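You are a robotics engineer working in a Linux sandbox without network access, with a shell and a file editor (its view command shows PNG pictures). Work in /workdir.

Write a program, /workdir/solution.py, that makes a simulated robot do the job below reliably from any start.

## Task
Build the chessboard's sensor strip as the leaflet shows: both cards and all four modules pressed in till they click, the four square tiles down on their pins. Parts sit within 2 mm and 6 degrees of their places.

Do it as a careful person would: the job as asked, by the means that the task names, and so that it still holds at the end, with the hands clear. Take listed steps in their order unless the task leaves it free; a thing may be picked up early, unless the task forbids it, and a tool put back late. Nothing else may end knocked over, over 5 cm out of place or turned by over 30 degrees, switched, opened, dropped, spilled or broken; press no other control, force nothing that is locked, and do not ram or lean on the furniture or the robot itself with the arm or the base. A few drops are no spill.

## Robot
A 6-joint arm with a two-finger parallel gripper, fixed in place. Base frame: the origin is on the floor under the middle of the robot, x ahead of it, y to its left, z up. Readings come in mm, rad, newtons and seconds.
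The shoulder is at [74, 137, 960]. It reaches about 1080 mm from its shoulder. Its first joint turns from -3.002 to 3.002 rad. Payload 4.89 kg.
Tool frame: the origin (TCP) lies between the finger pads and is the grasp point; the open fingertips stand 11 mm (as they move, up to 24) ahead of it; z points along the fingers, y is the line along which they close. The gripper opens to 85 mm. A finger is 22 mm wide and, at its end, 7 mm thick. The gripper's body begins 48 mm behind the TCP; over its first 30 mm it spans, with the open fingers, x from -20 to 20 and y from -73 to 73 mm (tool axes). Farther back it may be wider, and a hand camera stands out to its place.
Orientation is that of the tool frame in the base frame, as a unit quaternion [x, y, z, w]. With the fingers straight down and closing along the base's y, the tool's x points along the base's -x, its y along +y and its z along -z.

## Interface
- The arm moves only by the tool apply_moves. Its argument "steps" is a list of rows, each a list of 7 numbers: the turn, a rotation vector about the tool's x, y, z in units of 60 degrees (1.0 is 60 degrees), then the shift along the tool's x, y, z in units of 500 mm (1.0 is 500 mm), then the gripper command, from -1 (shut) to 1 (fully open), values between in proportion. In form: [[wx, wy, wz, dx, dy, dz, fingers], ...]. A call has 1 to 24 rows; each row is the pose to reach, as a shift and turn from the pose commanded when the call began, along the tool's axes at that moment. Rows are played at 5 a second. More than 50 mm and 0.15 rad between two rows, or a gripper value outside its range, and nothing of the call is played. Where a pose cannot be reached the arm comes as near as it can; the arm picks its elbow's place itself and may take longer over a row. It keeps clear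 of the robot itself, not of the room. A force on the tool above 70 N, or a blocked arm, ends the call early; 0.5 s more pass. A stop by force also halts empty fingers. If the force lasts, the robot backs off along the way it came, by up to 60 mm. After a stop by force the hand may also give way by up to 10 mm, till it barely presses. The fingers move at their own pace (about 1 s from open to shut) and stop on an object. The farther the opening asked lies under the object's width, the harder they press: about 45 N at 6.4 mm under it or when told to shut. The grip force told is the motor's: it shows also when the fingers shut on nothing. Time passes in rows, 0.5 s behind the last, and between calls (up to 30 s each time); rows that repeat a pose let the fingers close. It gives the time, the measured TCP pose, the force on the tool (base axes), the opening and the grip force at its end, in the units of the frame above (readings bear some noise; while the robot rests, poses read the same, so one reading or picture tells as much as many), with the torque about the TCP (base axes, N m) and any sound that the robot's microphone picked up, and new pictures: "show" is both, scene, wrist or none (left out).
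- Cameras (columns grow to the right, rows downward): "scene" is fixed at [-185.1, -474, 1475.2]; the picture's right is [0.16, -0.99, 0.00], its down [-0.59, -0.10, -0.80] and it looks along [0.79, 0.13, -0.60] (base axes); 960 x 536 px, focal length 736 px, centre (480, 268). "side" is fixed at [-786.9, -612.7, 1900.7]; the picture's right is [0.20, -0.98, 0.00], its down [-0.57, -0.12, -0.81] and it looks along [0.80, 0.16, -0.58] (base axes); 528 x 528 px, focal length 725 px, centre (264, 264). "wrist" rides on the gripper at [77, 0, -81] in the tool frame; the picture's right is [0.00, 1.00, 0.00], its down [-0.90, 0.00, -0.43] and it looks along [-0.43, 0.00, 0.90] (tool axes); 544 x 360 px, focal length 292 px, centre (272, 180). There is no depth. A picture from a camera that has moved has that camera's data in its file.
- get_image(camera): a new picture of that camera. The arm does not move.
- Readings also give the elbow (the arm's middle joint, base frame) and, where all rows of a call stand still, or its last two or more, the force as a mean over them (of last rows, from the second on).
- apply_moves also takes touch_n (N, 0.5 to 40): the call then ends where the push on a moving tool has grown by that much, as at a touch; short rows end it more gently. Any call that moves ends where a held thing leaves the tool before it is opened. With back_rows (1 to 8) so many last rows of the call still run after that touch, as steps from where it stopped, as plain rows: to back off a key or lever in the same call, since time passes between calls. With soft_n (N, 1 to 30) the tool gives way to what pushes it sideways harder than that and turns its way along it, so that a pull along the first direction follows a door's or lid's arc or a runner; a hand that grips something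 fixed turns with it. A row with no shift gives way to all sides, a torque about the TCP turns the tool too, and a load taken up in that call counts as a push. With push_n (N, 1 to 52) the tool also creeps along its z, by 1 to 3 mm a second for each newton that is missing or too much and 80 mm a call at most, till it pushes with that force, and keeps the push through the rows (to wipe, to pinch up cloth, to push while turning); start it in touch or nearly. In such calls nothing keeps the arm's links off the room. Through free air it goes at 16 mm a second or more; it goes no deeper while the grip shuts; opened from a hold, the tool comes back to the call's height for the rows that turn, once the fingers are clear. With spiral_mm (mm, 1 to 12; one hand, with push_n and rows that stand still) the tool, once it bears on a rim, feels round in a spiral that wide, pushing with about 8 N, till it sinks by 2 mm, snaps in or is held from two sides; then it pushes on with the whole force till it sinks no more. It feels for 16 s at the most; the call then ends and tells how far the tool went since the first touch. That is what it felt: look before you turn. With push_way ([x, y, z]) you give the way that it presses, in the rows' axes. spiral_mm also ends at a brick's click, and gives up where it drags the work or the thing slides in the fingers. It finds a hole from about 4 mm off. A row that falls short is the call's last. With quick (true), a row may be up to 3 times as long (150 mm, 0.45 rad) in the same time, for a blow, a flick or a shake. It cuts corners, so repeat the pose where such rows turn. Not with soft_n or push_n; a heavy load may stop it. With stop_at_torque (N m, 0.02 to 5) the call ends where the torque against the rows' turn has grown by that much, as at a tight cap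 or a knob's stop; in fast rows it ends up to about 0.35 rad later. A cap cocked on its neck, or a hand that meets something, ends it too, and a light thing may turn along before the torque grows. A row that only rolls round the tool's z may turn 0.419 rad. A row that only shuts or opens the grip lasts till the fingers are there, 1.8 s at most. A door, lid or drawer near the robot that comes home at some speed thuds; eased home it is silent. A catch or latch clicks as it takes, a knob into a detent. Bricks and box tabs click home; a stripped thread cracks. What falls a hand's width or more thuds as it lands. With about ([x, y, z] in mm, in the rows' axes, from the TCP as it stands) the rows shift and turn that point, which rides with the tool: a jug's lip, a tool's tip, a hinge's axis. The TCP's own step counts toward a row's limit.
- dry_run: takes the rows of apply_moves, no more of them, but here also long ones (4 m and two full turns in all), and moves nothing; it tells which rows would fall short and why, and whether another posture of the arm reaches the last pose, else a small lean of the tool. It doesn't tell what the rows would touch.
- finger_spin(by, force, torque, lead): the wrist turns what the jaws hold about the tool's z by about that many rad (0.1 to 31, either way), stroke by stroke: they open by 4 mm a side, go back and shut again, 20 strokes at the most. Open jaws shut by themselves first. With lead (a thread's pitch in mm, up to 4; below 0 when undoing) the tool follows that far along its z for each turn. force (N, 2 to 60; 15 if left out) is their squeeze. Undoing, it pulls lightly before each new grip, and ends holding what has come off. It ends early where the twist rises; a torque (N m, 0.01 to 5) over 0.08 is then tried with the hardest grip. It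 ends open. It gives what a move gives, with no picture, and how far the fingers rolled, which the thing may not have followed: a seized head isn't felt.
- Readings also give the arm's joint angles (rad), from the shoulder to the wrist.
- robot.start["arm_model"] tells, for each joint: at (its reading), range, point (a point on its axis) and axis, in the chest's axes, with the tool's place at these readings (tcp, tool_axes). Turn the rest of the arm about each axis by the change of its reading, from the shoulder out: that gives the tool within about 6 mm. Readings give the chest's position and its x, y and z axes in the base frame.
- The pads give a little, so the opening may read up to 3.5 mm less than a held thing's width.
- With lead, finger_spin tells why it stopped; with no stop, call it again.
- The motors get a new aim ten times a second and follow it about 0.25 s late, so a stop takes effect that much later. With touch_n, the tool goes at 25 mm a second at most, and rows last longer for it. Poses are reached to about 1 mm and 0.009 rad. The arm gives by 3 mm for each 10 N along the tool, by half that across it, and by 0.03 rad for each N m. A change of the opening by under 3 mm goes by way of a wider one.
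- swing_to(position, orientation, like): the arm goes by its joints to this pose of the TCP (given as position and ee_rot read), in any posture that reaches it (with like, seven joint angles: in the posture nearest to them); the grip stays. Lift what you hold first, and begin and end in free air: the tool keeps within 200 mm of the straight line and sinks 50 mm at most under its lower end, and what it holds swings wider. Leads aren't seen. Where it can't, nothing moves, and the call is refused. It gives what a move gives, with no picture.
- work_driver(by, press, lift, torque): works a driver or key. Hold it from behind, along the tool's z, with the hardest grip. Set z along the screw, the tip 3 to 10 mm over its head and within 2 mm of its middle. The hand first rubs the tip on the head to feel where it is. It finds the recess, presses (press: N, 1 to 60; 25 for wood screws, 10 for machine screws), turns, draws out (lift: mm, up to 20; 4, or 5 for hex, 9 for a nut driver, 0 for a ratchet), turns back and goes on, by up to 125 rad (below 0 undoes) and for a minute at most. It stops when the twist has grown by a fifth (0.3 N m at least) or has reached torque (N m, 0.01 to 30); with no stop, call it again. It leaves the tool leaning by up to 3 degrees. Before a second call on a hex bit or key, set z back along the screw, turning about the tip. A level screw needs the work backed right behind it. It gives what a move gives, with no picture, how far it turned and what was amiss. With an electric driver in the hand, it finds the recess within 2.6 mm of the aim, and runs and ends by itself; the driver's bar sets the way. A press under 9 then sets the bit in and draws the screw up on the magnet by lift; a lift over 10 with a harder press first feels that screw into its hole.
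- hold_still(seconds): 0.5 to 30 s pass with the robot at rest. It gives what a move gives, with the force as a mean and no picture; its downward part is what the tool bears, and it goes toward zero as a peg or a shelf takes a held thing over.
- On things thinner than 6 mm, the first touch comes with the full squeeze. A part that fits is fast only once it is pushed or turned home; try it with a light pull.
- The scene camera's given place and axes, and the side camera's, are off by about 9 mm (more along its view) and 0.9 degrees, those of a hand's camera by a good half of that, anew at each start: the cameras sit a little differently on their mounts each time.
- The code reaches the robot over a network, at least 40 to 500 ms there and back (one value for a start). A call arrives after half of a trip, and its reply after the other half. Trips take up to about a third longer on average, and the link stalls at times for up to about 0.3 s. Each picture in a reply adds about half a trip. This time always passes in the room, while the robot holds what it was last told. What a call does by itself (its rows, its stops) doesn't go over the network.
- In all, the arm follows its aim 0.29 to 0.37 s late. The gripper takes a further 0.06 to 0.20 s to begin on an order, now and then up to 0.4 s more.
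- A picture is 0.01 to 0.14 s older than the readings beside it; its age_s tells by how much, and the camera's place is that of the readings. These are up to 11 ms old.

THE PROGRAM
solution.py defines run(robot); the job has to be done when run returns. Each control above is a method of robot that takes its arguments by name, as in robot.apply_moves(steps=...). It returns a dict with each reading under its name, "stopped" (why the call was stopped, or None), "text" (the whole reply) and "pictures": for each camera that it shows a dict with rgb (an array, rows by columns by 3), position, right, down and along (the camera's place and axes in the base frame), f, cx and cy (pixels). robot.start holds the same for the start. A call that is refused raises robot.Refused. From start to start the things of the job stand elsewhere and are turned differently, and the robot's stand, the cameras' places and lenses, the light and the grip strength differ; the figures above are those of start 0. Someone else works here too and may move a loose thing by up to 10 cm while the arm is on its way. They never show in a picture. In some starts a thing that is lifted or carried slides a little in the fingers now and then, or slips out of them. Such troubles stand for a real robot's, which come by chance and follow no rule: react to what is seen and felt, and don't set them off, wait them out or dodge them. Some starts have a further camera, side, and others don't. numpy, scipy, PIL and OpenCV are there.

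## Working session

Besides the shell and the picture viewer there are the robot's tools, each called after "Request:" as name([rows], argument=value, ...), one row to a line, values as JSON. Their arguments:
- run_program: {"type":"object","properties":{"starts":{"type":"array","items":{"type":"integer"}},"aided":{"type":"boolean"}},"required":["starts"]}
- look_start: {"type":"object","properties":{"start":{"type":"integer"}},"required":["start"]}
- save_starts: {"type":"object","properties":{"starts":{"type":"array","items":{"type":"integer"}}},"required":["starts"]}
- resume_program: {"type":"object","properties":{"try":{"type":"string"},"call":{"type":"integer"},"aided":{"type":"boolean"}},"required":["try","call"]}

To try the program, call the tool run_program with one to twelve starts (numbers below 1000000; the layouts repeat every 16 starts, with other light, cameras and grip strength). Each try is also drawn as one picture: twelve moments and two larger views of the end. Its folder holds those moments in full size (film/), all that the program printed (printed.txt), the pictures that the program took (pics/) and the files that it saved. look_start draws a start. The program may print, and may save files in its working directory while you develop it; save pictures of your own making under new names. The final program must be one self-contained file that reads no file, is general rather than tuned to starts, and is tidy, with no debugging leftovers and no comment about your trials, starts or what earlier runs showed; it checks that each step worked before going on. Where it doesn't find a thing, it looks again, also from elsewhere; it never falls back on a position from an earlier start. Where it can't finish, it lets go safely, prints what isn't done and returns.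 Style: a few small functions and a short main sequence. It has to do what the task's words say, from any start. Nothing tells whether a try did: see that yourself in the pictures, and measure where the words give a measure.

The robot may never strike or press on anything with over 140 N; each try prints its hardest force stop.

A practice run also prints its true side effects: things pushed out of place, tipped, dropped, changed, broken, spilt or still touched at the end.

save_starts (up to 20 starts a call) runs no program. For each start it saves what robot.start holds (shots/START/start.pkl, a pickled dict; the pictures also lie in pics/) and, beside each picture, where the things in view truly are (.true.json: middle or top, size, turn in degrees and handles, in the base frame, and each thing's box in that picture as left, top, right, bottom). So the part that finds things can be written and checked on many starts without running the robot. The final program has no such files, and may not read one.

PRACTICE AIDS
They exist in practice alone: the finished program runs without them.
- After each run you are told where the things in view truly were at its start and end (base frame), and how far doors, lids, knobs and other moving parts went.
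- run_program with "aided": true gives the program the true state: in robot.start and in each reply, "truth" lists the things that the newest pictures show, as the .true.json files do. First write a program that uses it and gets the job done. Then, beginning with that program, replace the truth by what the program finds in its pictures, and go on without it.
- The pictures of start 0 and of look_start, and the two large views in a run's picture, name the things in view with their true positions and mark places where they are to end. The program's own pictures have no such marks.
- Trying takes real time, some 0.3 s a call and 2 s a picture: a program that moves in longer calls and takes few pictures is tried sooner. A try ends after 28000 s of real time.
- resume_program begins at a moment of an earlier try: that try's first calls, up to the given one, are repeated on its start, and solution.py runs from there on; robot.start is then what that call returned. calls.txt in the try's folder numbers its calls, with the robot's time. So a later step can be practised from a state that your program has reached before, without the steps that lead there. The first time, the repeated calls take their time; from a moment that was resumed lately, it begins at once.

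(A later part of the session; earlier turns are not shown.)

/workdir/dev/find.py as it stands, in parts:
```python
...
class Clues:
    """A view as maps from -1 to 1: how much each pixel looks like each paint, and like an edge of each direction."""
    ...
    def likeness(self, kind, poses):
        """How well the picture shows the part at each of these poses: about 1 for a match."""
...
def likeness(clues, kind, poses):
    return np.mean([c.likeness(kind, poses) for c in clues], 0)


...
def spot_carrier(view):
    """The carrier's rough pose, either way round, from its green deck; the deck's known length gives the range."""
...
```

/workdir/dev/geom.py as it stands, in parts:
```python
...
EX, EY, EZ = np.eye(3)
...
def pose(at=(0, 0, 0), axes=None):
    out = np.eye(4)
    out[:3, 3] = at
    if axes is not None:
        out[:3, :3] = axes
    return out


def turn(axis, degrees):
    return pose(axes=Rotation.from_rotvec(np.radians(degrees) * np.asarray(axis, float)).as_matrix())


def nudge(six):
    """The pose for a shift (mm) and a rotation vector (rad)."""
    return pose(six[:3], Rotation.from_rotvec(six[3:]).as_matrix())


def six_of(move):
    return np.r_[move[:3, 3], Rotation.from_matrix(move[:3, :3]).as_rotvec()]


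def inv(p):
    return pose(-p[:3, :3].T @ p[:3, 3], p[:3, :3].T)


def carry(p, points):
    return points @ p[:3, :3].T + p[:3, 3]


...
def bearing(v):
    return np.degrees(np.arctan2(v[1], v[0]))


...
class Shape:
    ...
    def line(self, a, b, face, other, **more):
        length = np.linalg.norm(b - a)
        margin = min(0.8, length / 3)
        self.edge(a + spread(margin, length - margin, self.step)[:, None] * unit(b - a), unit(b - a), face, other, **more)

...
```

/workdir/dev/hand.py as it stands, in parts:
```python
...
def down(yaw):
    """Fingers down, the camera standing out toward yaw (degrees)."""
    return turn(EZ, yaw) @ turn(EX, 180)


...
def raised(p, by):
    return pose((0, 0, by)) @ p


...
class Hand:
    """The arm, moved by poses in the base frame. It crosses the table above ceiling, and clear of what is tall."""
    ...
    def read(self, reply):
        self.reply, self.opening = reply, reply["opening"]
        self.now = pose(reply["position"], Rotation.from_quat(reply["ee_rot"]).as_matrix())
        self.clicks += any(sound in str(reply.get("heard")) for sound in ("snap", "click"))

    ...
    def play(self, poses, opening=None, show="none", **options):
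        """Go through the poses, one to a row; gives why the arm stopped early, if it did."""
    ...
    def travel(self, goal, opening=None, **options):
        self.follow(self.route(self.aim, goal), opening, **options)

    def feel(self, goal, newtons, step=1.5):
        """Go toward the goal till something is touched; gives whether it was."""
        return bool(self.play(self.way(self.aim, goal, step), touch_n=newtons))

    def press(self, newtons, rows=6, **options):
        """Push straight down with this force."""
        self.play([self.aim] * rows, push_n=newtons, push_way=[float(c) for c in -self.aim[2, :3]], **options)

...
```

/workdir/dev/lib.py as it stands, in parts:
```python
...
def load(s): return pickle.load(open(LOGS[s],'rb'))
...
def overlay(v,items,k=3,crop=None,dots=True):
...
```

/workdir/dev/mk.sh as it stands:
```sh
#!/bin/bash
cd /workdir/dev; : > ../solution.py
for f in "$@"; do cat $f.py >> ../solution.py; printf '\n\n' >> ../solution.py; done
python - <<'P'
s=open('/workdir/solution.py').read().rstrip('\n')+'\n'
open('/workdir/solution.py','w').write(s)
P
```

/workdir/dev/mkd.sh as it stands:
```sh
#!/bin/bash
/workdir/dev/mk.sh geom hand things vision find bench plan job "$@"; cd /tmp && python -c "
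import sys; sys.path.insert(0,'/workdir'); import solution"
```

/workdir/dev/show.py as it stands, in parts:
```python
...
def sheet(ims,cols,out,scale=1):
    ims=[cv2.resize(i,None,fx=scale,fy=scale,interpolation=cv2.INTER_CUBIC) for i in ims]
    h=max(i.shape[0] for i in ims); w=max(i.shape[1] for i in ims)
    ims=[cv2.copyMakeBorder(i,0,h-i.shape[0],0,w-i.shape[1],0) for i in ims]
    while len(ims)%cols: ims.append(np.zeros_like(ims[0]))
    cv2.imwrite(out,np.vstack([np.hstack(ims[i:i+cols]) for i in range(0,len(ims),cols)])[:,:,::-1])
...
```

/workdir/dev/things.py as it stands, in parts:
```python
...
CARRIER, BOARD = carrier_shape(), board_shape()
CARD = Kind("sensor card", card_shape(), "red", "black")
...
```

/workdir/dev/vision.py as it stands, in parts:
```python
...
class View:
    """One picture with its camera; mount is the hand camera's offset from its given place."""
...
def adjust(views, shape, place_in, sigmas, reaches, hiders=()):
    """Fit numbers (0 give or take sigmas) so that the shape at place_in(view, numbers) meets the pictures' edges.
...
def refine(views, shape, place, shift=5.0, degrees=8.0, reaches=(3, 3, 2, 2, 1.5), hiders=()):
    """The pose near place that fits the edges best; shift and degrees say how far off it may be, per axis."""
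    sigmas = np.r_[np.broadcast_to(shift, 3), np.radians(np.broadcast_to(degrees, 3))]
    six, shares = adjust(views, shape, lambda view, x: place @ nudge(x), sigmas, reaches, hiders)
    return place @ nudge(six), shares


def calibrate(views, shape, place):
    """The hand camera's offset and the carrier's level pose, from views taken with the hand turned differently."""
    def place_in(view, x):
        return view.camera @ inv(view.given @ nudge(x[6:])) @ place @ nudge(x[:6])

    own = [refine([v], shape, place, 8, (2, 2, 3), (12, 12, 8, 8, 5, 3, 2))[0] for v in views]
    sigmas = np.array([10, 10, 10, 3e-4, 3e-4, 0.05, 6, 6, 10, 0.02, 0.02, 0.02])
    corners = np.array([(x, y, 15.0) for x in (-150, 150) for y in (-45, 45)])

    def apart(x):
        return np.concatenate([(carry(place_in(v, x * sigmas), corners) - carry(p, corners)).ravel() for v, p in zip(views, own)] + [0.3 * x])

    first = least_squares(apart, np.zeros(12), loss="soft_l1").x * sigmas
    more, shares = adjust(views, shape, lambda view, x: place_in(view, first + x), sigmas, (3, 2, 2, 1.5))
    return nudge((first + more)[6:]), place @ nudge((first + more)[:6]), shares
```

```bash
cd /workdir/dev; cat show.py; cat >> lib.py <<'E'
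def run_log(pat):
    f=sorted(glob.glob(f'/workdir/runs/{pat}/log.pkl'))[-1]
    L,b=pickle.load(open(f,'rb'))
    for n,t,r in L:
        for p in r['pictures'].values(): p['rgb']=cv2.imdecode(p['rgb'],1)
    return L,b
E
python - <<'E'
from lib import *
L,b=run_log('011_start0')
print([(n,t) for n,t,r in L])
cal=pickle.load(open('cal.pkl','rb')); print(cal.keys())
v=View(L[0][2]); sp=spot_carrier(v); print(sp[:3,3],bearing(sp[:3,0]))
fits=[refine([v], CARRIER, sp @ turn(EZ, half), 6, (0.01, 0.01, 2), (5, 4, 3, 2, 1.5)) for half in (0, 180)]
for f in fits: print(f[0][:3,3],bearing(f[0][:3,0]),f[1])
rough=max(fits,key=lambda f:f[1][0])[0]
ims=[overlay(View(r),[(CARRIER,rough)],k=1) for n,t,r in L[:5]]
from PIL import Image
Image.fromarray(np.vstack([np.hstack(ims[:3]),np.hstack(ims[3:]+[ims[0]*0])])).save('/tmp/a.png')
E
```

```text
import pickle,cv2,numpy as np,sys
def load(f,cam='wrist'): return pickle.load(open(f,'rb'))['pictures'][cam]
def sheet(ims,cols,out,scale=1):
    ims=[cv2.resize(i,None,fx=scale,fy=scale,interpolation=cv2.INTER_CUBIC) for i in ims]
    h=max(i.shape[0] for i in ims); w=max(i.shape[1] for i in ims)
    ims=[cv2.copyMakeBorder(i,0,h-i.shape[0],0,w-i.shape[1],0) for i in ims]
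    while len(ims)%cols: ims.append(np.zeros_like(ims[0]))
    cv2.imwrite(out,np.vstack([np.hstack(ims[i:i+cols]) for i in range(0,len(ims),cols)])[:,:,::-1])
def project(pic,P):
    d=np.asarray(P,float)-pic['position']; z=d@pic['along']
    return np.stack([pic['cx']+pic['f']*(d@pic['right'])/z, pic['cy']+pic['f']*(d@pic['down'])/z],-1)
def rectify(pic,o,ex,ey,xr,yr,res=0.2,grid=10):
    xs=np.arange(xr[0],xr[1],res); ys=np.arange(yr[1],yr[0],-res)
    P=np.asarray(o)+xs[None,:,None]*np.asarray(ex)+ys[:,None,None]*np.asarray(ey)
    uv=project(pic,P).astype(np.float32)-0.5
    im=cv2.remap(pic['rgb'],uv[...,0],uv[...,1],cv2.INTER_CUBIC).copy()
    if grid:
        for x in np.arange(np.ceil(xr[0]/grid)*grid,xr[1],grid):
            i=int(round((x-xr[0])/res)); cv2.line(im,(i,0),(i,8),(255,255,0)); cv2.putText(im,f'{x:.0f}',(i+2,18),0,0.35,(255,255,0))
            for y in np.arange(np.ceil(yr[0]/grid)*grid,yr[1],grid):
                cv2.circle(im,(i,int(round((yr[1]-y)/res))),1,(255,0,255),-1)
        for y in np.arange(np.ceil(yr[0]/grid)*grid,yr[1],grid):
            j=int(round((yr[1]-y)/res)); cv2.putText(im,f'{y:.0f}',(2,j+4),0,0.35,(255,255,0))
    return im
[(2, 'follow'), (4, 'follow'), (6, 'follow'), (8, 'follow'), (10, 'follow'), (12, 'follow'), (14, 'follow'), (16, 'follow'), (18, 'follow'), (20, 'follow'), (22, 'follow'), (24, 'follow'), (26, 'follow'), (28, 'follow'), (30, 'follow'), (32, 'follow'), (34, 'follow'), (36, 'follow'), (38, 'follow'), (40, 'follow'), (42, 'follow'), (44, 'follow'), (46, 'follow'), (48, 'follow'), (50, 'follow'), (52, 'follow'), (54, 'follow'), (56, 'follow'), (58, 'follow'), (60, 'follow'), (62, 'follow'), (64, 'follow'), (66, 'follow'), (68, 'follow'), (70, 'follow'), (72, 'follow'), (74, 'follow'), (76, 'follow'), (78, 'follow'),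 (80, 'follow'), (82, 'follow'), (84, 'follow')]
dict_keys([5, 7, 16, 17, 18, 19, 20, 26, 29])
[ 657.58 -402.26  769.32] 45.283409118652344
[ 658.04 -402.73  768.15] 45.189464062818374 [0.56]
[ 657.86 -402.73  768.3 ] -134.82974578072248 [0.93]
```

View /tmp/a.png

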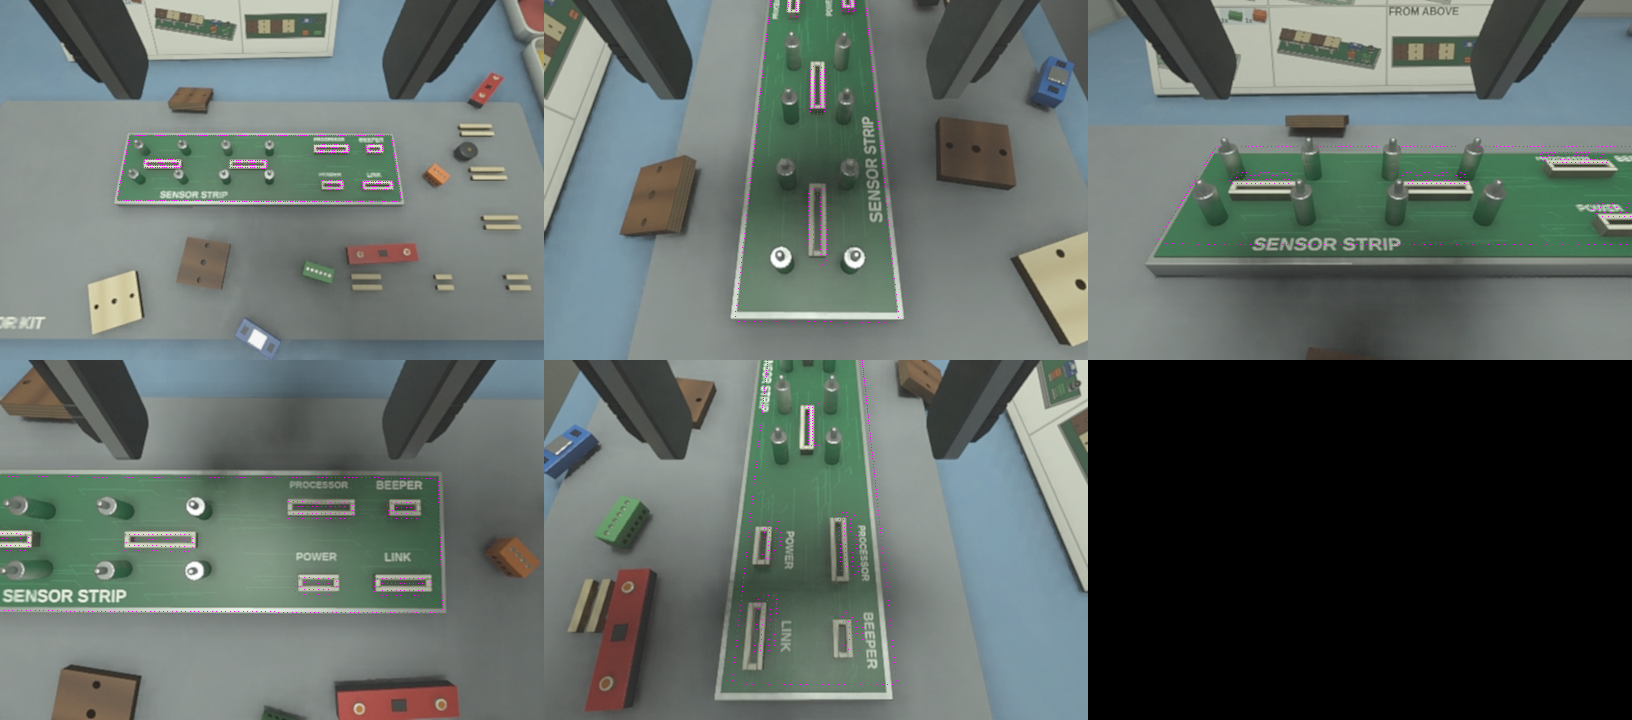

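```bash
cd /workdir/dev; python - <<'E'
s=open('vision.py').read()
old=s[s.index("def calibrate("):]
new='''def fit_widely(view, shape, place, shift):
    """Fit a level shape that may be this far off, trying ever other starting points; gives its pose and share."""
    best = place, 0.0
    for offset in sorted(itertools.product((0, -shift, shift), repeat=3), key=np.linalg.norm):
        fit, shares = refine([view], shape, place @ pose(offset), 8, (1, 1, 2), (12, 8, 8, 5, 3, 2))
        best = max(best, (fit, shares[0]), key=lambda pair: pair[1])
        if best[1] > 0.75:
            break
    return best


def calibrate(views, shape, place):
    """The hand camera's offset and the carrier's level pose, from views taken with the hand turned differently."""
    def place_in(view, x):
        return view.camera @ inv(view.given @ nudge(x[6:])) @ place @ nudge(x[:6])

    own = [(view, *fit_widely(view, shape, place, 14)) for view in views]
    sigmas = np.array([15, 15, 15, 3e-4, 3e-4, 0.05, 6, 6, 10, 0.02, 0.02, 0.02])
    corners = np.array([(x, y, 15.0) for x in (-150, 150) for y in (-45, 45)])

    def apart(x):
        gaps = [share ** 3 * (carry(place_in(view, x * sigmas), corners) - carry(fit, corners)) for view, fit, share in own]
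        return np.r_[np.ravel(gaps), 0.3 * x]

    first = least_squares(apart, np.zeros(12), loss="soft_l1").x * sigmas
    more, shares = adjust(views, shape, lambda view, x: place_in(view, first + x), sigmas, (3, 2, 2, 1.5))
    return nudge((first + more)[6:]), place @ nudge((first + more)[:6]), shares
'''
open('vision.py','w').write(s.replace(old,new))
E
python - <<'E'
from lib import *
L,b=run_log('011_start0')
for k in (0,5,10):
  v=View(L[k][2]); sp=spot_carrier(v)
  fits=[refine([v], CARRIER, sp @ turn(EZ, half), 6, (0.01, 0.01, 2), (5, 4, 3, 2, 1.5)) for half in (0, 180)]
  rough=max(fits,key=lambda f:f[1][0])[0]
  V=[View(r) for n,t,r in L[k+1:k+5]]
  t=time.time()
  print([round(fit_widely(v,CARRIER,rough,14)[1],2) for v in V],time.time()-t)
  m,c,sh=calibrate(V,CARRIER,rough); print(six_of(m)*[1,1,1,57,57,57],c[:3,3],bearing(c[:3,0]),sh)
E
```

```text
[np.float64(0.95), np.float64(0.89), np.float64(0.94), np.float64(0.92)] 0.4221687316894531
[-1.99 -4.4  12.    0.53 -0.27  0.11] [ 652.5  -403.71  754.36] -134.90631505414407 [0.94 0.88 0.93 0.92]
[np.float64(0.95), np.float64(0.9), np.float64(0.93), np.float64(0.6)] 3.2676215171813965
[-1.88 -4.81 11.75  0.39 -0.33  0.06] [ 652.37 -403.67  754.74] -134.87397193197586 [0.93 0.89 0.93 0.9 ]
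[np.float64(0.95), np.float64(0.94), np.float64(0.91), np.float64(0.91)] 0.6924779415130615
[-1.24 -4.29 11.87  0.54 -0.42  0.13] [ 652.59 -403.79  754.4 ] -134.9560253370285 [0.92 0.93 0.86 0.89]
```

```bash
cd /workdir; dev/mkd.sh dbg
```

```text
(no output)
```

Request:
run_program(starts=[0], aided=true)

```text
start 0: the program crashed; ended at 364 s after 152 calls; force stops 0; side effects: none; picture: runs/012_start0/film.png
truly, at the start (base frame, mm): dark square tile middle [804.0, -411.0, 758.0], turned -49.0 degrees; light square tile middle [858.0, -51.0, 754.0], turned 46.0 degrees; dark square tile middle [613.0, -274.0, 759.0], turned 36.0 degrees; light square tile middle [651.0, -176.0, 759.0], turned -28.0 degrees; sensor card middle [507.0, -732.0, 753.0], turned 91.0 degrees; sensor card middle [473.0, -428.0, 764.0], turned -132.0 degrees; processor module middle [512.0, -265.0, 763.0], turned 15.0 degrees; beeper middle [475.0, -614.0, 763.0], turned -64.0 degrees; orange terminal block middle [484.0, -555.0, 764.0], turned 177.0 degrees; green terminal block middle [512.0, -359.0, 764.0], turned -152.0 degrees
truly, at the end (base frame, mm): dark square tile middle [806.0, -414.0, 756.0], turned -45.0 degrees; light square tile middle [858.0, -51.0, 754.0], turned 46.0 degrees; dark square tile middle [613.0, -274.0, 759.0], turned 36.0 degrees; light square tile middle [651.0, -176.0, 759.0], turned -28.0 degrees; sensor card middle [662.0, -393.0, 781.0], turned -135.0 degrees; sensor card middle [739.0, -317.0, 781.0], turned 45.0 degrees; processor module middle [512.0, -265.0, 763.0], turned 15.0 degrees; beeper middle [475.0, -614.0, 763.0], turned -64.0 degrees; orange terminal block middle [484.0, -555.0, 764.0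], turned 177.0 degrees; green terminal block middle [512.0, -359.0, 764.0], turned -152.0 degrees; strip carrier middle [652.0, -403.0, 778.0], turned -135.0 degrees; sensor strip leaflet middle [930.0, -539.0, 873.0], turned -133.0 degrees; sensor kit board middle [620.0, -371.0, 750.0], turned -135.0 degrees
sensor card: a finger met something; looking again
sensor card: the arm fell short; looking again
sensor card: the arm fell short; looking again
sensor card: the arm fell short; looking again
sensor card: the arm fell short; looking again
sensor card: the arm fell short; looking again
sensor card: the arm fell short; looking again
sensor card: the arm fell short; looking again
sensor card: the arm fell short; looking again
sensor card: the arm fell short; looking again
not done: sensor card
Traceback (most recent call last):
  File "solution.py", line 1468, in run
    try: _run(Spy(robot))
         ~~~~^^^^^^^^^^^^
  File "solution.py", line 1395, in run
    hand.travel(raised(hand.aim, 120), OPEN)
    ~~~~~~~~~~~^^^^^^^^^^^^^^^^^^^^^^^^^^^^^
  File "solution.py", line 353, in travel
    self.follow(self.route(self.aim, goal), opening, **options)
    ~~~~~~~~~~~^^^^^^^^^^^^^^^^^^^^^^^^^^^^^^^^^^^^^^^^^^^^^^^^
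  File "solution.py", line 1432, in g
    try: r = f(*a, **k)
             ~^^^^^^^^^
  File "solution.py", line 347, in follow
    raise Trouble(str(stopped or "the arm fell short").split(";")[0])
<run_path>.Trouble: the arm fell short
```

```bash
cd /workdir; cat runs/012_start0/dbg.txt | cut -c1-330 | head -70
```

```text
[10 21] cal [-1.7 -4.5 12.1  0.5 -0.3  0.1] [ 652.5 -403.8  754.3] [94. 87. 91. 91.]
[26 50] survey 28.7 2 [('light', 2.33, [-394, -59, 1]), ('light', 2.28, [-160, -116, 5]), ('dark ', 1.8, [-101, 158, 4]), ('dark ', 2.09, [-64, -74, 5]), ('proce', 1.65, [1, -152, 12]), ('green', 1.62, [68, -85, 15]), ('orang', 1.66, [226, 34, 14]), ('senso', 1.91, [334, 176, 1]), ('senso', 2.04, [144, -64, 12]), ('beepe', 1.67,
[30 86] == examine sensor card 1.99 [144. -64.  12.] tilt 0 ERR [ 0.5 -0.3  0.4  0.1  0. ] 0
[31 86]   plan 14.5 final w 20 35 lean 4 4 tip [ 0.2 -0.   7.9]
[33 108]     feel False  [-0.7, 1.2, -0.1]
[34 110]   took 20.1 [-1.3  0.   0.9 -0.  -0.   0. ]
[36 118]   in hand [-0.1 -0.  -0.1] -0.0 ERR [ 0.1 -0.1  1.2 -0.1 -2.8] 3
[36 118]   carrier True [0.31, 0.3, 0.02]
[38 123]     feel True [ 0.2 -0.8  6.5  0.   0.2 -0.2] [0.2, -0.1, -1.7]
[39 123]   heard snap
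[39 126]     press 12 [-0.1 -0.6  1.3 -0.1  0.1 -0.2] [-4.1, 5.1, 12.6]
[40 127]     press 15 [-0.1 -0.6  1.3 -0.   0.1 -0.2] [-4.3, 5.2, 14.1]
[46 142] == examine sensor card 1.91 [335. 175.   1.] tilt 13 ERR [ 0.9  0.2  0.7  0.4 -0.5] 14
[47 142]   dry would fall short: row 21, 22, 23 (row 21: joint 6 at its end (1 is at the shoulder); short by 13.0 mm and 1.763 rad; another posture of the arm reaches the last pose)
[48 142]   plan 4.9 final w 20 35 lean 9 12 tip [-0.5 -0.   9.2]
[50 157]     feel True  [1.5, 0.0, -0.1]
[51 159] TROUBLE a finger met something
[67 185] survey 2.4 2 [('light', 2.33, [-394, -59, 1]), ('light', 2.28, [-160, -116, 5]), ('dark ', 1.8, [-101, 158, 4]), ('dark ', 2.09, [-64, -74, 5]), ('proce', 1.65, [1, -152, 12]), ('green', 1.62, [68, -85, 15]), ('orang', 1.66, [226, 34, 14]), ('senso', 1.91, [335, 175, 1]), ('beepe', 1.67, [274, 69, 13])]
[71 196] == examine sensor card 2.04 [335. 175.   1.] tilt 14 ERR [ 1.  -0.2  0.6  0.4 -0.2] 14
[72 196]   plan 5.2 final w 20 35 lean 10 12 tip [0.5 0.  9.2]
[74 212]     feel False  [-0.2, -0.5, -0.2]
[75 214]   took 19.8 [ 1.   0.  -0.6  0.   0.1 -0. ]
[76 220]   in hand [-0. -0. -0.] -0.0 ERR [ 0.6  0.9  0.4  0.3 -1.7] 2
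[76 220]   carrier True [-0.42, 0.23, -0.19]
[78 225]     feel True [-0.7 -1.2  6.6 -0.3 -0.1 -0.1] [0.4, -0.1, 0.5]
[79 227]     press 12 [-0.8 -1.9  6.4 -0.3 -0.2 -0. ] [-1.7, 1.4, 11.7]
[80 227]   STOP stopped in row 1: it sank and bears again, or is held from two sides; the commanded pose i
[80 227]   heard snap
[80 227]   spiral ['the tool went since the first touch: [-1.7, 3.6, -5.7]', 'heard: snap', 'stopped in row 1: it sank and bears again, or is held from two sides; the commanded pose is now the measured one']
[80 236]     press 15 [ 0.7  1.5  0.9 -0.9 -0.2  0.4] [0.1, -0.8, -0.1]
[81 237]     press 15 [ 0.7  1.4  0.9 -1.  -0.3  0.4] [-4.2, 2.4, 15.2]
[83 242] TROUBLE the arm fell short
[89 254] TROUBLE the arm fell short
[93 260] TROUBLE the arm fell short
[101 274] TROUBLE the arm fell short
[113 294] TROUBLE the arm fell short
[121 309] TROUBLE the arm fell short
[135 332] TROUBLE the arm fell short
[141 344] TROUBLE the arm fell short
[151 361] TROUBLE the arm fell short
[152 364] TROUBLE the arm fell short
[152 364] Traceback (most recent call last):
  File "solution.py", line 1468, in run
    try: _run(Spy(robot))
         ~~~~^^^^^^^^^^^^
  File "solution.py", line 1395, in run
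    hand.travel(raised(hand.aim, 120), OPEN)
    ~~~~~~~~~~~^^^^^^^^^^^^^^^^^^^^^^^^^^^^^
  File "solution.py", line 353, in travel
    self.follow(self.route(self.aim, goal), opening, **options)
    ~~~~~~~~~~~^^^^^^^^^^^^^^^^^^^^^^^^^^^^^^^^^^^^^^^^^^^^^^^^
  File "solution.py", line 1432, in g
    try: r = f(*a, **k)
             ~^^^^^^^^^
  File "solution.py", line 347, in follow
    raise Trouble(str(stopped or "the arm fell short").split(";")[0])
<run_path>.Trouble: the arm fell short

[152 364] sag [  2.5   0.6 -33.8   0.5  -0.9   1.4] [11.3 12.5 32.3  1.6  1.4  1.8] cpu 80
```

View /workdir/runs/012_start0/film.png

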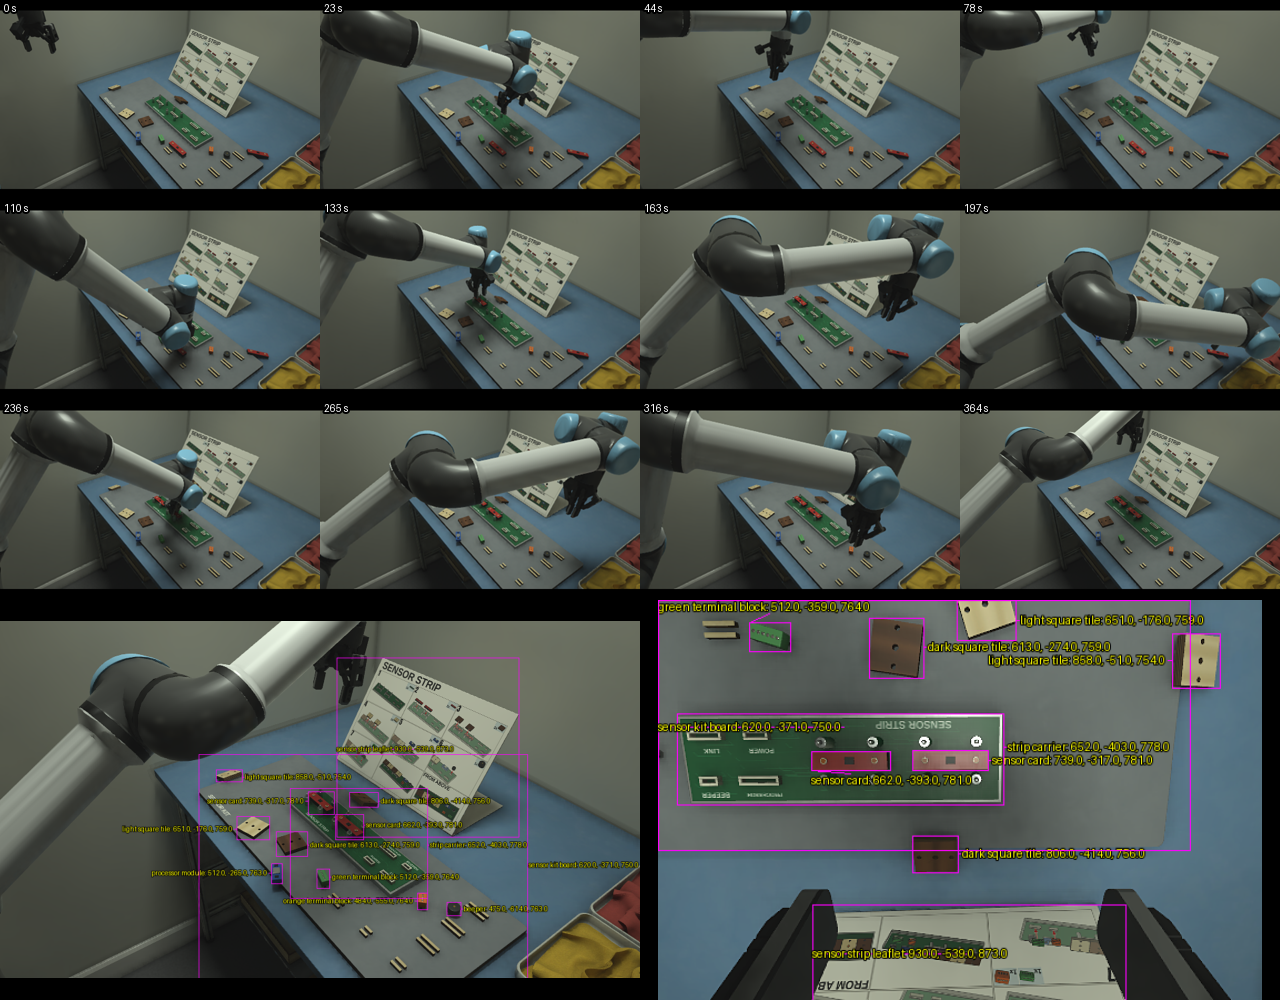

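```bash
cd /workdir; cat > dev/t_pose.py <<'E'
def run(robot):
    np.set_printoptions(suppress=True, precision=2, linewidth=200)
    f = open('dbg.txt', 'w')
    h = Hand(robot); h.ceiling = 830
    P = pose((560, -330, 800)) @ down(135)
    def e(tag): print(tag, h.now[:3,3]-h.aim[:3,3], np.degrees(six_of(inv(h.aim)@h.now)[3:]), h.reply['contact_force'], round(h.reply['clock'],1), file=f, flush=True)
    h.travel(raised(P, 40), 0); e('arrive')
    for k in range(3): h.play([h.aim]*2); e('hold')
    for d in [(0,0,-20),(0,0,-5),(0,0,-5),(1,0,0),(1,0,0),(1,0,0),(-1,0,0),(-1,0,0),(-1,0,0),(0,1,0),(0,1,0),(0,-1,0),(0,-1,0),(5,0,0),(-5,0,0),(0,5,0),(0,-5,0),(0,0,20),(0,0,-20),(0,0,20),(0,0,-20),(30,0,0),(-30,0,0),(30,0,0),(-30,0,0)]:
        h.line(pose(d) @ h.aim); e(str(d))
    for k in range(3):
        h.line(pose((0,0,0)) @ h.aim); e('same')
    for F in (6, 15, 25):
        h.line(raised(P, -18)); e('above')
        h.feel(raised(P, -50), 3); e('feel'); print(h.reply['text'], h.now[:3,3], file=f)
        h.play([h.aim]*2); e('hold')
        h.press(F, 7); e('press'); print(h.reply['text'], h.now[:3,3], file=f)
        h.play([h.aim]*2); e('hold')
        h.play([raised(h.aim, 20)]*4); e('lift')
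        h.aim = h.now
E
dev/mk.sh geom hand t_pose
```

```text
(no output)
```

Request:
run_program(starts=[0], aided=true)

```text
start 0: the program ran to its end; ended at 91 s after 50 calls; force stops 0; side effects: none; picture: runs/013_start0/film.png
truly, at the start (base frame, mm): dark square tile middle [804.0, -411.0, 758.0], turned -49.0 degrees; light square tile middle [858.0, -51.0, 754.0], turned 46.0 degrees; dark square tile middle [613.0, -274.0, 759.0], turned 36.0 degrees; light square tile middle [651.0, -176.0, 759.0], turned -28.0 degrees; sensor card middle [507.0, -732.0, 753.0], turned 91.0 degrees; sensor card middle [473.0, -428.0, 764.0], turned -132.0 degrees; processor module middle [512.0, -265.0, 763.0], turned 15.0 degrees; beeper middle [475.0, -614.0, 763.0], turned -64.0 degrees; orange terminal block middle [484.0, -555.0, 764.0], turned 177.0 degrees; green terminal block middle [512.0, -359.0, 764.0], turned -152.0 degrees
truly, at the end (base frame, mm): dark square tile middle [806.0, -415.0, 756.0], turned -45.0 degrees; light square tile middle [858.0, -51.0, 754.0], turned 46.0 degrees; dark square tile middle [613.0, -274.0, 759.0], turned 36.0 degrees; light square tile middle [651.0, -176.0, 759.0], turned -28.0 degrees; sensor card middle [507.0, -732.0, 753.0], turned 91.0 degrees; sensor card middle [473.0, -428.0, 764.0], turned -132.0 degrees; processor module middle [512.0, -265.0, 763.0], turned 15.0 degrees; beeper middle [475.0, -614.0, 763.0], turned -64.0 degrees; orange terminal block middle [484.0, -555.0, 764.0], turned 177.0 degrees; green terminal block middle [512.0, -359.0, 764.0], turned -152.0 degrees; sensor kit board middle [620.0, -371.0, 750.0], turned -135.0 degrees; strip carrier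 middle [652.0, -403.0, 778.0], turned -135.0 degrees; sensor strip leaflet middle [930.0, -539.0, 873.0], turned -133.0 degrees
```

```bash
cd /workdir; grep -v "^joint\|^elbow\|^chest\|^ee_rot\|^opening\|^finger_f\|^torque\|^clock" runs/013_start0/dbg.txt | cut -c1-220
```

```text
arrive [0.8 0.1 1.3] [-0.11  0.04  0.03] [0.4, -0.4, -0.8] 3.8
hold [0.7 0.  1.3] [-0.11  0.04  0.03] [0.1, 0.0, 1.0] 5.2
hold [0.7 0.  1.3] [-0.11  0.04  0.03] [-0.4, 0.0, 0.6] 6.7
hold [0.7 0.  1.3] [-0.11  0.04  0.03] [-0.5, 0.8, 0.0] 8.2
(0, 0, -20) [ 0.2 -1.2  0. ] [-0.11  0.04  0.03] [-0.7, 0.7, 0.2] 10.0
(0, 0, -5) [ 0.2 -0.9 -0.1] [-0.11  0.04  0.03] [-0.6, 0.4, 0.2] 11.7
(0, 0, -5) [ 0.3 -1.   0.6] [-0.11  0.04  0.03] [0.5, 0.0, -1.0] 13.4
(1, 0, 0) [ 0.2 -0.8  0.5] [-0.11  0.04  0.03] [-0.8, 0.3, -0.2] 15.1
(1, 0, 0) [ 0.1 -0.7 -0.4] [-0.11  0.04  0.03] [-0.8, 0.2, 0.3] 16.7
(1, 0, 0) [ 0.3 -1.3 -0.6] [-0.11  0.04  0.03] [0.0, -0.3, 1.3] 18.4
(-1, 0, 0) [ 0.3 -0.5 -0.3] [-0.11  0.04  0.03] [-0.3, 0.6, 0.4] 20.2
(-1, 0, 0) [ 1.3 -0.4 -0.4] [-0.11  0.04  0.03] [0.5, -0.7, 0.6] 21.9
(-1, 0, 0) [ 0.2 -0.7 -0.6] [-0.11  0.04  0.03] [-0.2, -0.5, 0.0] 23.6
(0, 1, 0) [ 0.  -0.8 -0.3] [-0.11  0.04  0.03] [0.8, -0.1, -0.2] 25.3
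(0, 1, 0) [ 0.  -1.1 -0.3] [-0.11  0.04  0.03] [-0.3, -0.1, -0.1] 27.0
(0, -1, 0) [ 0.  -0.1 -0.4] [-0.11  0.04  0.03] [0.6, 0.7, -0.2] 28.6
(0, -1, 0) [ 0.7 -0.3  0.4] [-0.11  0.04  0.03] [1.1, -0.4, -0.6] 30.3
(5, 0, 0) [ 0.9 -0.6  0.4] [-0.11  0.04  0.03] [0.1, 0.1, -0.5] 32.1
(-5, 0, 0) [ 0.6 -0.4  0.3] [-0.11  0.04  0.03] [-0.3, 0.6, 0.5] 33.9
(0, 5, 0) [ 0.8 -0.1  0.4] [-0.11  0.04  0.03] [0.1, -0.1, -0.3] 35.6
(0, -5, 0) [ 0.8 -0.5  0. ] [-0.11  0.04  0.03] [-0.3, -0.9, 0.5] 37.3
(0, 0, 20) [ 0.7 -0.4 -0.5] [-0.11  0.04  0.03] [0.5, 0.7, -0.6] 39.0
(0, 0, -20) [ 0.1  0.3 -1. ] [-0.11  0.04  0.03] [-0.9, -0.4, 0.9] 40.8
(0, 0, 20) [-0.2  0.1 -0.3] [-0.11  0.04  0.03] [0.5, 0.8, 0.0] 42.5
(0, 0, -20) [ 0.7  0.3 -0.7] [-0.11  0.04  0.03] [0.5, 0.0, 0.1] 44.3
(30, 0, 0) [ 0.3 -0.1  0.2] [-0.11  0.04  0.03] [-0.4, -0.8, -0.5] 46.2
(-30, 0, 0) [ 0.4  0.6 -0.7] [-0.11  0.04  0.03] [0.2, 0.6, 0.2] 48.1
(30, 0, 0) [-0.3  1.  -0.5] [-0.11  0.04  0.03] [0.0, -0.2, 0.2] 50.0
(-30, 0, 0) [ 1.3  0.6 -0.1] [-0.11  0.04  0.03] [0.0, -0.6, -0.4] 52.1
same [ 1.3  0.6 -0.1] [-0.11  0.04  0.03] [-0.1, 0.4, -0.5] 53.8
same [ 1.3  0.6 -0.1] [-0.11  0.04  0.03] [0.6, -0.2, -0.3] 55.5
same [ 1.3  0.6 -0.1] [-0.11  0.04  0.03] [-0.2, 0.4, -0.1] 57.1
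above [0.3 0.7 0.7] [-0.11  0.04  0.03] [0.1, 0.1, -0.6] 59.0
feel [0. 0. 0.] [0. 0. 0.] [0.5, 0.1, 0.9] 61.1
position: [560.7, -330.5, 777.6]
contact_force: [0.5, 0.1, 0.9]
stopped in row 6: the force on the tool changed by as much as was asked; the commanded pose now lies on the row's line, as far along as the tool got [ 560.7 -330.5  777.6]
hold [0. 0. 0.] [0. 0. 0.] [0.4, 0.2, -0.4] 62.5
press [0. 0. 0.] [0. 0. 0.] [-1.6, 0.4, 4.6] 65.0
position: [560.7, -330.5, 777.5]
contact_force: [-1.6, 0.4, 4.6]
mean force: [-1.17, 1.13, 5.42]
hold [0. 0. 0.] [0. 0. 0.] [-0.8, 0.7, 6.0] 66.5
lift [-0.1  0.7 -1.7] [0. 0. 0.] [0.1, -1.1, -1.0] 68.5
above [ 0.8  0.  -0.6] [-0.11  0.04  0.03] [0.7, -0.1, -0.3] 70.2
feel [0. 0. 0.] [0. 0. 0.] [-0.1, -0.1, -0.4] 72.1
position: [560.1, -330.8, 777.9]
contact_force: [-0.1, -0.1, -0.4]
stopped in row 5: the force on the tool changed by as much as was asked; the commanded pose now lies on the row's line, as far along as the tool got [ 560.1 -330.8  777.9]
hold [0.  0.2 0. ] [0. 0. 0.] [0.1, 0.7, -0.8] 73.7
press [0. 0. 0.] [0. 0. 0.] [-2.9, 3.3, 16.6] 76.2
position: [560.1, -330.6, 777.8]
contact_force: [-2.9, 3.3, 16.6]
mean force: [-2.95, 3.57, 14.27]
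hold [0. 0. 0.] [0. 0. 0.] [-3.4, 3.9, 16.7] 77.7
lift [ 0.1 -0.1 -6.8] [0. 0. 0.] [-0.3, -0.1, -0.1] 79.5
above [-0.2 -0.4  0. ] [ 0.23 -0.34  0.03] [-0.8, -0.2, -0.3] 81.2
feel [0. 0. 0.] [0. 0. 0.] [-0.3, 0.0, 0.3] 83.2
position: [560.0, -330.4, 777.9]
contact_force: [-0.3, 0.0, 0.3]
stopped in row 6: the force on the tool changed by as much as was asked; the commanded pose now lies on the row's line, as far along as the tool got [ 560.  -330.4  777.9]
hold [0. 0. 0.] [0. 0. 0.] [-0.2, -1.1, 1.0] 84.7
press [0. 0. 0.] [0. 0. 0.] [-5.0, 5.4, 22.8] 87.2
position: [560.1, -330.5, 777.8]
contact_force: [-5.0, 5.4, 22.8]
mean force: [-4.23, 4.54, 20.98]
hold [0. 0. 0.] [0. 0. 0.] [-5.3, 4.8, 22.9] 88.8
lift [ -0.7   0.2 -10. ] [-0.04 -0.11  0.  ] [-0.4, -1.2, -0.1] 90.6
```

```bash
cd /workdir/dev; python - <<'E'
from lib import *
L,b=run_log('012_start0')
for n,t,r in L:
    if n in (32,35,36,42,73,76):
        print(n,r['position'],r['opening'],Rotation.from_quat(r['ee_rot']).as_matrix()[:,2],[q for q in r['truth'] if q['name']=='sensor card'])
print([n for n,t,r in L])
ims=[overlay(View(r,mount=b['mount']),[],k=2) for n,t,r in L if n in (32,36,76,42)]
sheet(ims,2,'/tmp/a.png',0.75)
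E
```

```text
32 [470.7, -431.0, 821.0] 35.4 [ 0.05  0.05 -1.  ] [{'name': 'sensor card', 'centre': [507.0, -732.0, 753.0], 'size': [80.0, 20.0, 20.0], 'yaw': 91.0, 'tilt': 14, 'foot_top_z': [735.0, 771.0]}, {'name': 'sensor card', 'centre': [473.0, -428.0, 764.0], 'size': [80.0, 20.0, 20.0], 'yaw': -132.0, 'tilt': 0, 'foot_top_z': [754.0, 773.0]}]
36 [739.2, -317.0, 839.6] 20.1 [-0.05 -0.05 -1.  ] [{'name': 'sensor card', 'centre': [507.0, -732.0, 753.0], 'size': [80.0, 20.0, 20.0], 'yaw': 91.0, 'tilt': 14, 'foot_top_z': [735.0, 771.0]}, {'name': 'sensor card', 'centre': [739.0, -317.0, 815.0], 'size': [80.0, 20.0, 20.0], 'yaw': 45.0, 'tilt': 3, 'foot_top_z': [805.0, 826.0]}]
42 [741.2, -316.6, 833.5] 35.1 [-0.05 -0.05 -1.  ] [{'name': 'sensor card', 'centre': [507.0, -732.0, 753.0], 'size': [80.0, 20.0, 20.0], 'yaw': 91.0, 'tilt': 14, 'foot_top_z': [735.0, 771.0]}, {'name': 'sensor card', 'centre': [739.0, -317.0, 781.0], 'size': [80.0, 20.0, 20.0], 'yaw': 45.0, 'tilt': 2, 'foot_top_z': [771.0, 792.0]}]
73 [517.4, -730.5, 810.9] 35.1 [-0.16 -0.04 -0.99] [{'name': 'sensor card', 'centre': [507.0, -732.0, 753.0], 'size': [80.0, 20.0, 20.0], 'yaw': 91.0, 'tilt': 14, 'foot_top_z': [735.0, 771.0]}, {'name': 'sensor card', 'centre': [739.0, -317.0, 781.0], 'size': [80.0, 20.0, 20.0], 'yaw': 45.0, 'tilt': 2, 'foot_top_z': [771.0, 792.0]}]
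76 [660.0, -397.6, 838.4] 19.8 [ 0.15  0.15 -0.98] [{'name': 'sensor card', 'centre': [662.0, -396.0, 815.0], 'size': [80.0, 20.0, 20.0], 'yaw': -135.0, 'tilt': 2, 'foot_top_z': [805.0, 825.0]}, {'name': 'sensor card', 'centre': [739.0, -317.0, 781.0], 'size': [80.0, 20.0, 20.0], 'yaw': 45.0, 'tilt': 2, 'foot_top_z': [771.0, 792.0]}]
[2, 4, 6, 8, 10, 12, 14, 16, 18, 20, 22, 24, 26, 28, 30, 32, 36, 42, 44, 46, 49, 53, 55, 57, 59, 61, 63, 65, 67, 69, 71, 73, 76, 83, 85, 87, 89, 91, 93, 95, 97, 99, 101, 103, 105, 107, 109, 111, 113, 115, 117, 119, 121, 123, 125, 127, 129, 131, 133, 135, 137, 139, 141, 143, 145, 147, 149, 151]
```

View /tmp/a.png

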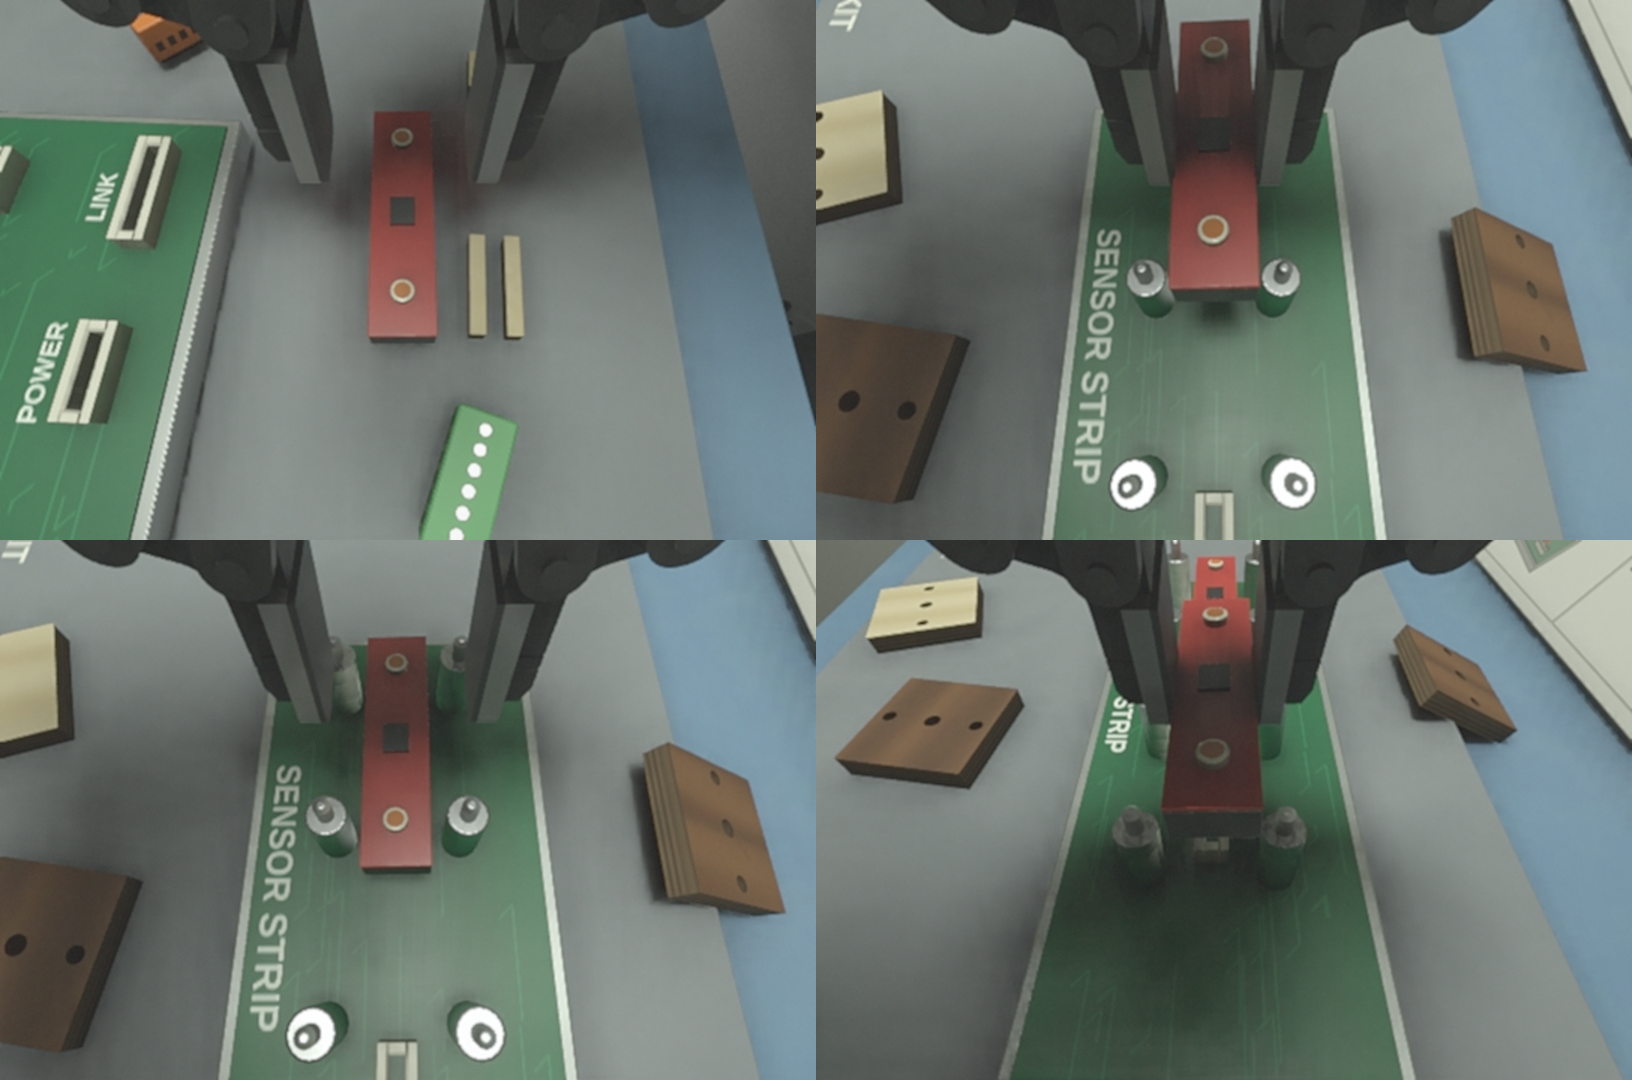

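```bash
cd /workdir/dev; python - <<'E'
from lib import *
L,b=run_log('012_start0')
for n,t,r in L:
    if n in (36,76,42,83):
        v=View(r,mount=b['mount']); q=min([q for q in r['truth'] if q['name']=='sensor card'],key=lambda q:np.linalg.norm(np.array(q['centre'])-r['position']))
        g=pose(q['centre'])@turn(EZ,q['yaw'])@pose((0,0,-9.65))
        c=Clues(v,b['white'],b['carrier'])
        for pitch in (-3,0,3):
            P,sh=refine([v],CARD.shape,g@turn(EY,pitch),2,(0.3,4,1),(3,3,2,2,1.5))
            print(n,pitch,carry(P,np.array([0,0,9.65]))-q['centre'],'pitch',np.degrees(np.arcsin(P[2,0])).round(1),'tool x.z',np.degrees(np.arcsin(v.tool[2,0]*np.sign(v.tool[:3,0]@P[:3,0]))).round(1),sh,c.likeness(CARD,P[None]),q['tilt'])
E
```

```text
36 -3 [ 0.5  -0.52  1.37] pitch 0.2 tool x.z -3.9 [0.69] [0.53] 3
36 0 [ 0.48 -0.53  1.39] pitch 0.2 tool x.z -3.9 [0.69] [0.53] 3
36 3 [ 0.48 -0.54  1.4 ] pitch 0.1 tool x.z -3.9 [0.7] [0.53] 3
42 -3 [ 0.35 -0.52  1.44] pitch 0.1 tool x.z -4.0 [0.84] [1.23] 2
42 0 [ 0.34 -0.53  1.45] pitch 0.0 tool x.z -4.0 [0.85] [1.23] 2
42 3 [ 0.33 -0.54  1.47] pitch -0.0 tool x.z -4.0 [0.85] [1.23] 2
76 -3 [ 1.26  0.5  -1.05] pitch 1.6 tool x.z -12.4 [0.51] [0.32] 2
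76 0 [1.43 0.79 0.11] pitch -0.5 tool x.z -12.4 [0.61] [0.39] 2
76 3 [-0.83 -1.65  0.71] pitch -2.4 tool x.z -12.4 [0.38] [0.22] 2
83 -3 [-0.09 -1.44  0.67] pitch 3.5 tool x.z -12.3 [0.47] [0.92] 2
83 0 [-0.07 -1.17  2.41] pitch -0.4 tool x.z -12.3 [0.69] [1.13] 2
83 3 [-0.02 -1.12  2.35] pitch -0.5 tool x.z -12.3 [0.68] [1.13] 2
```

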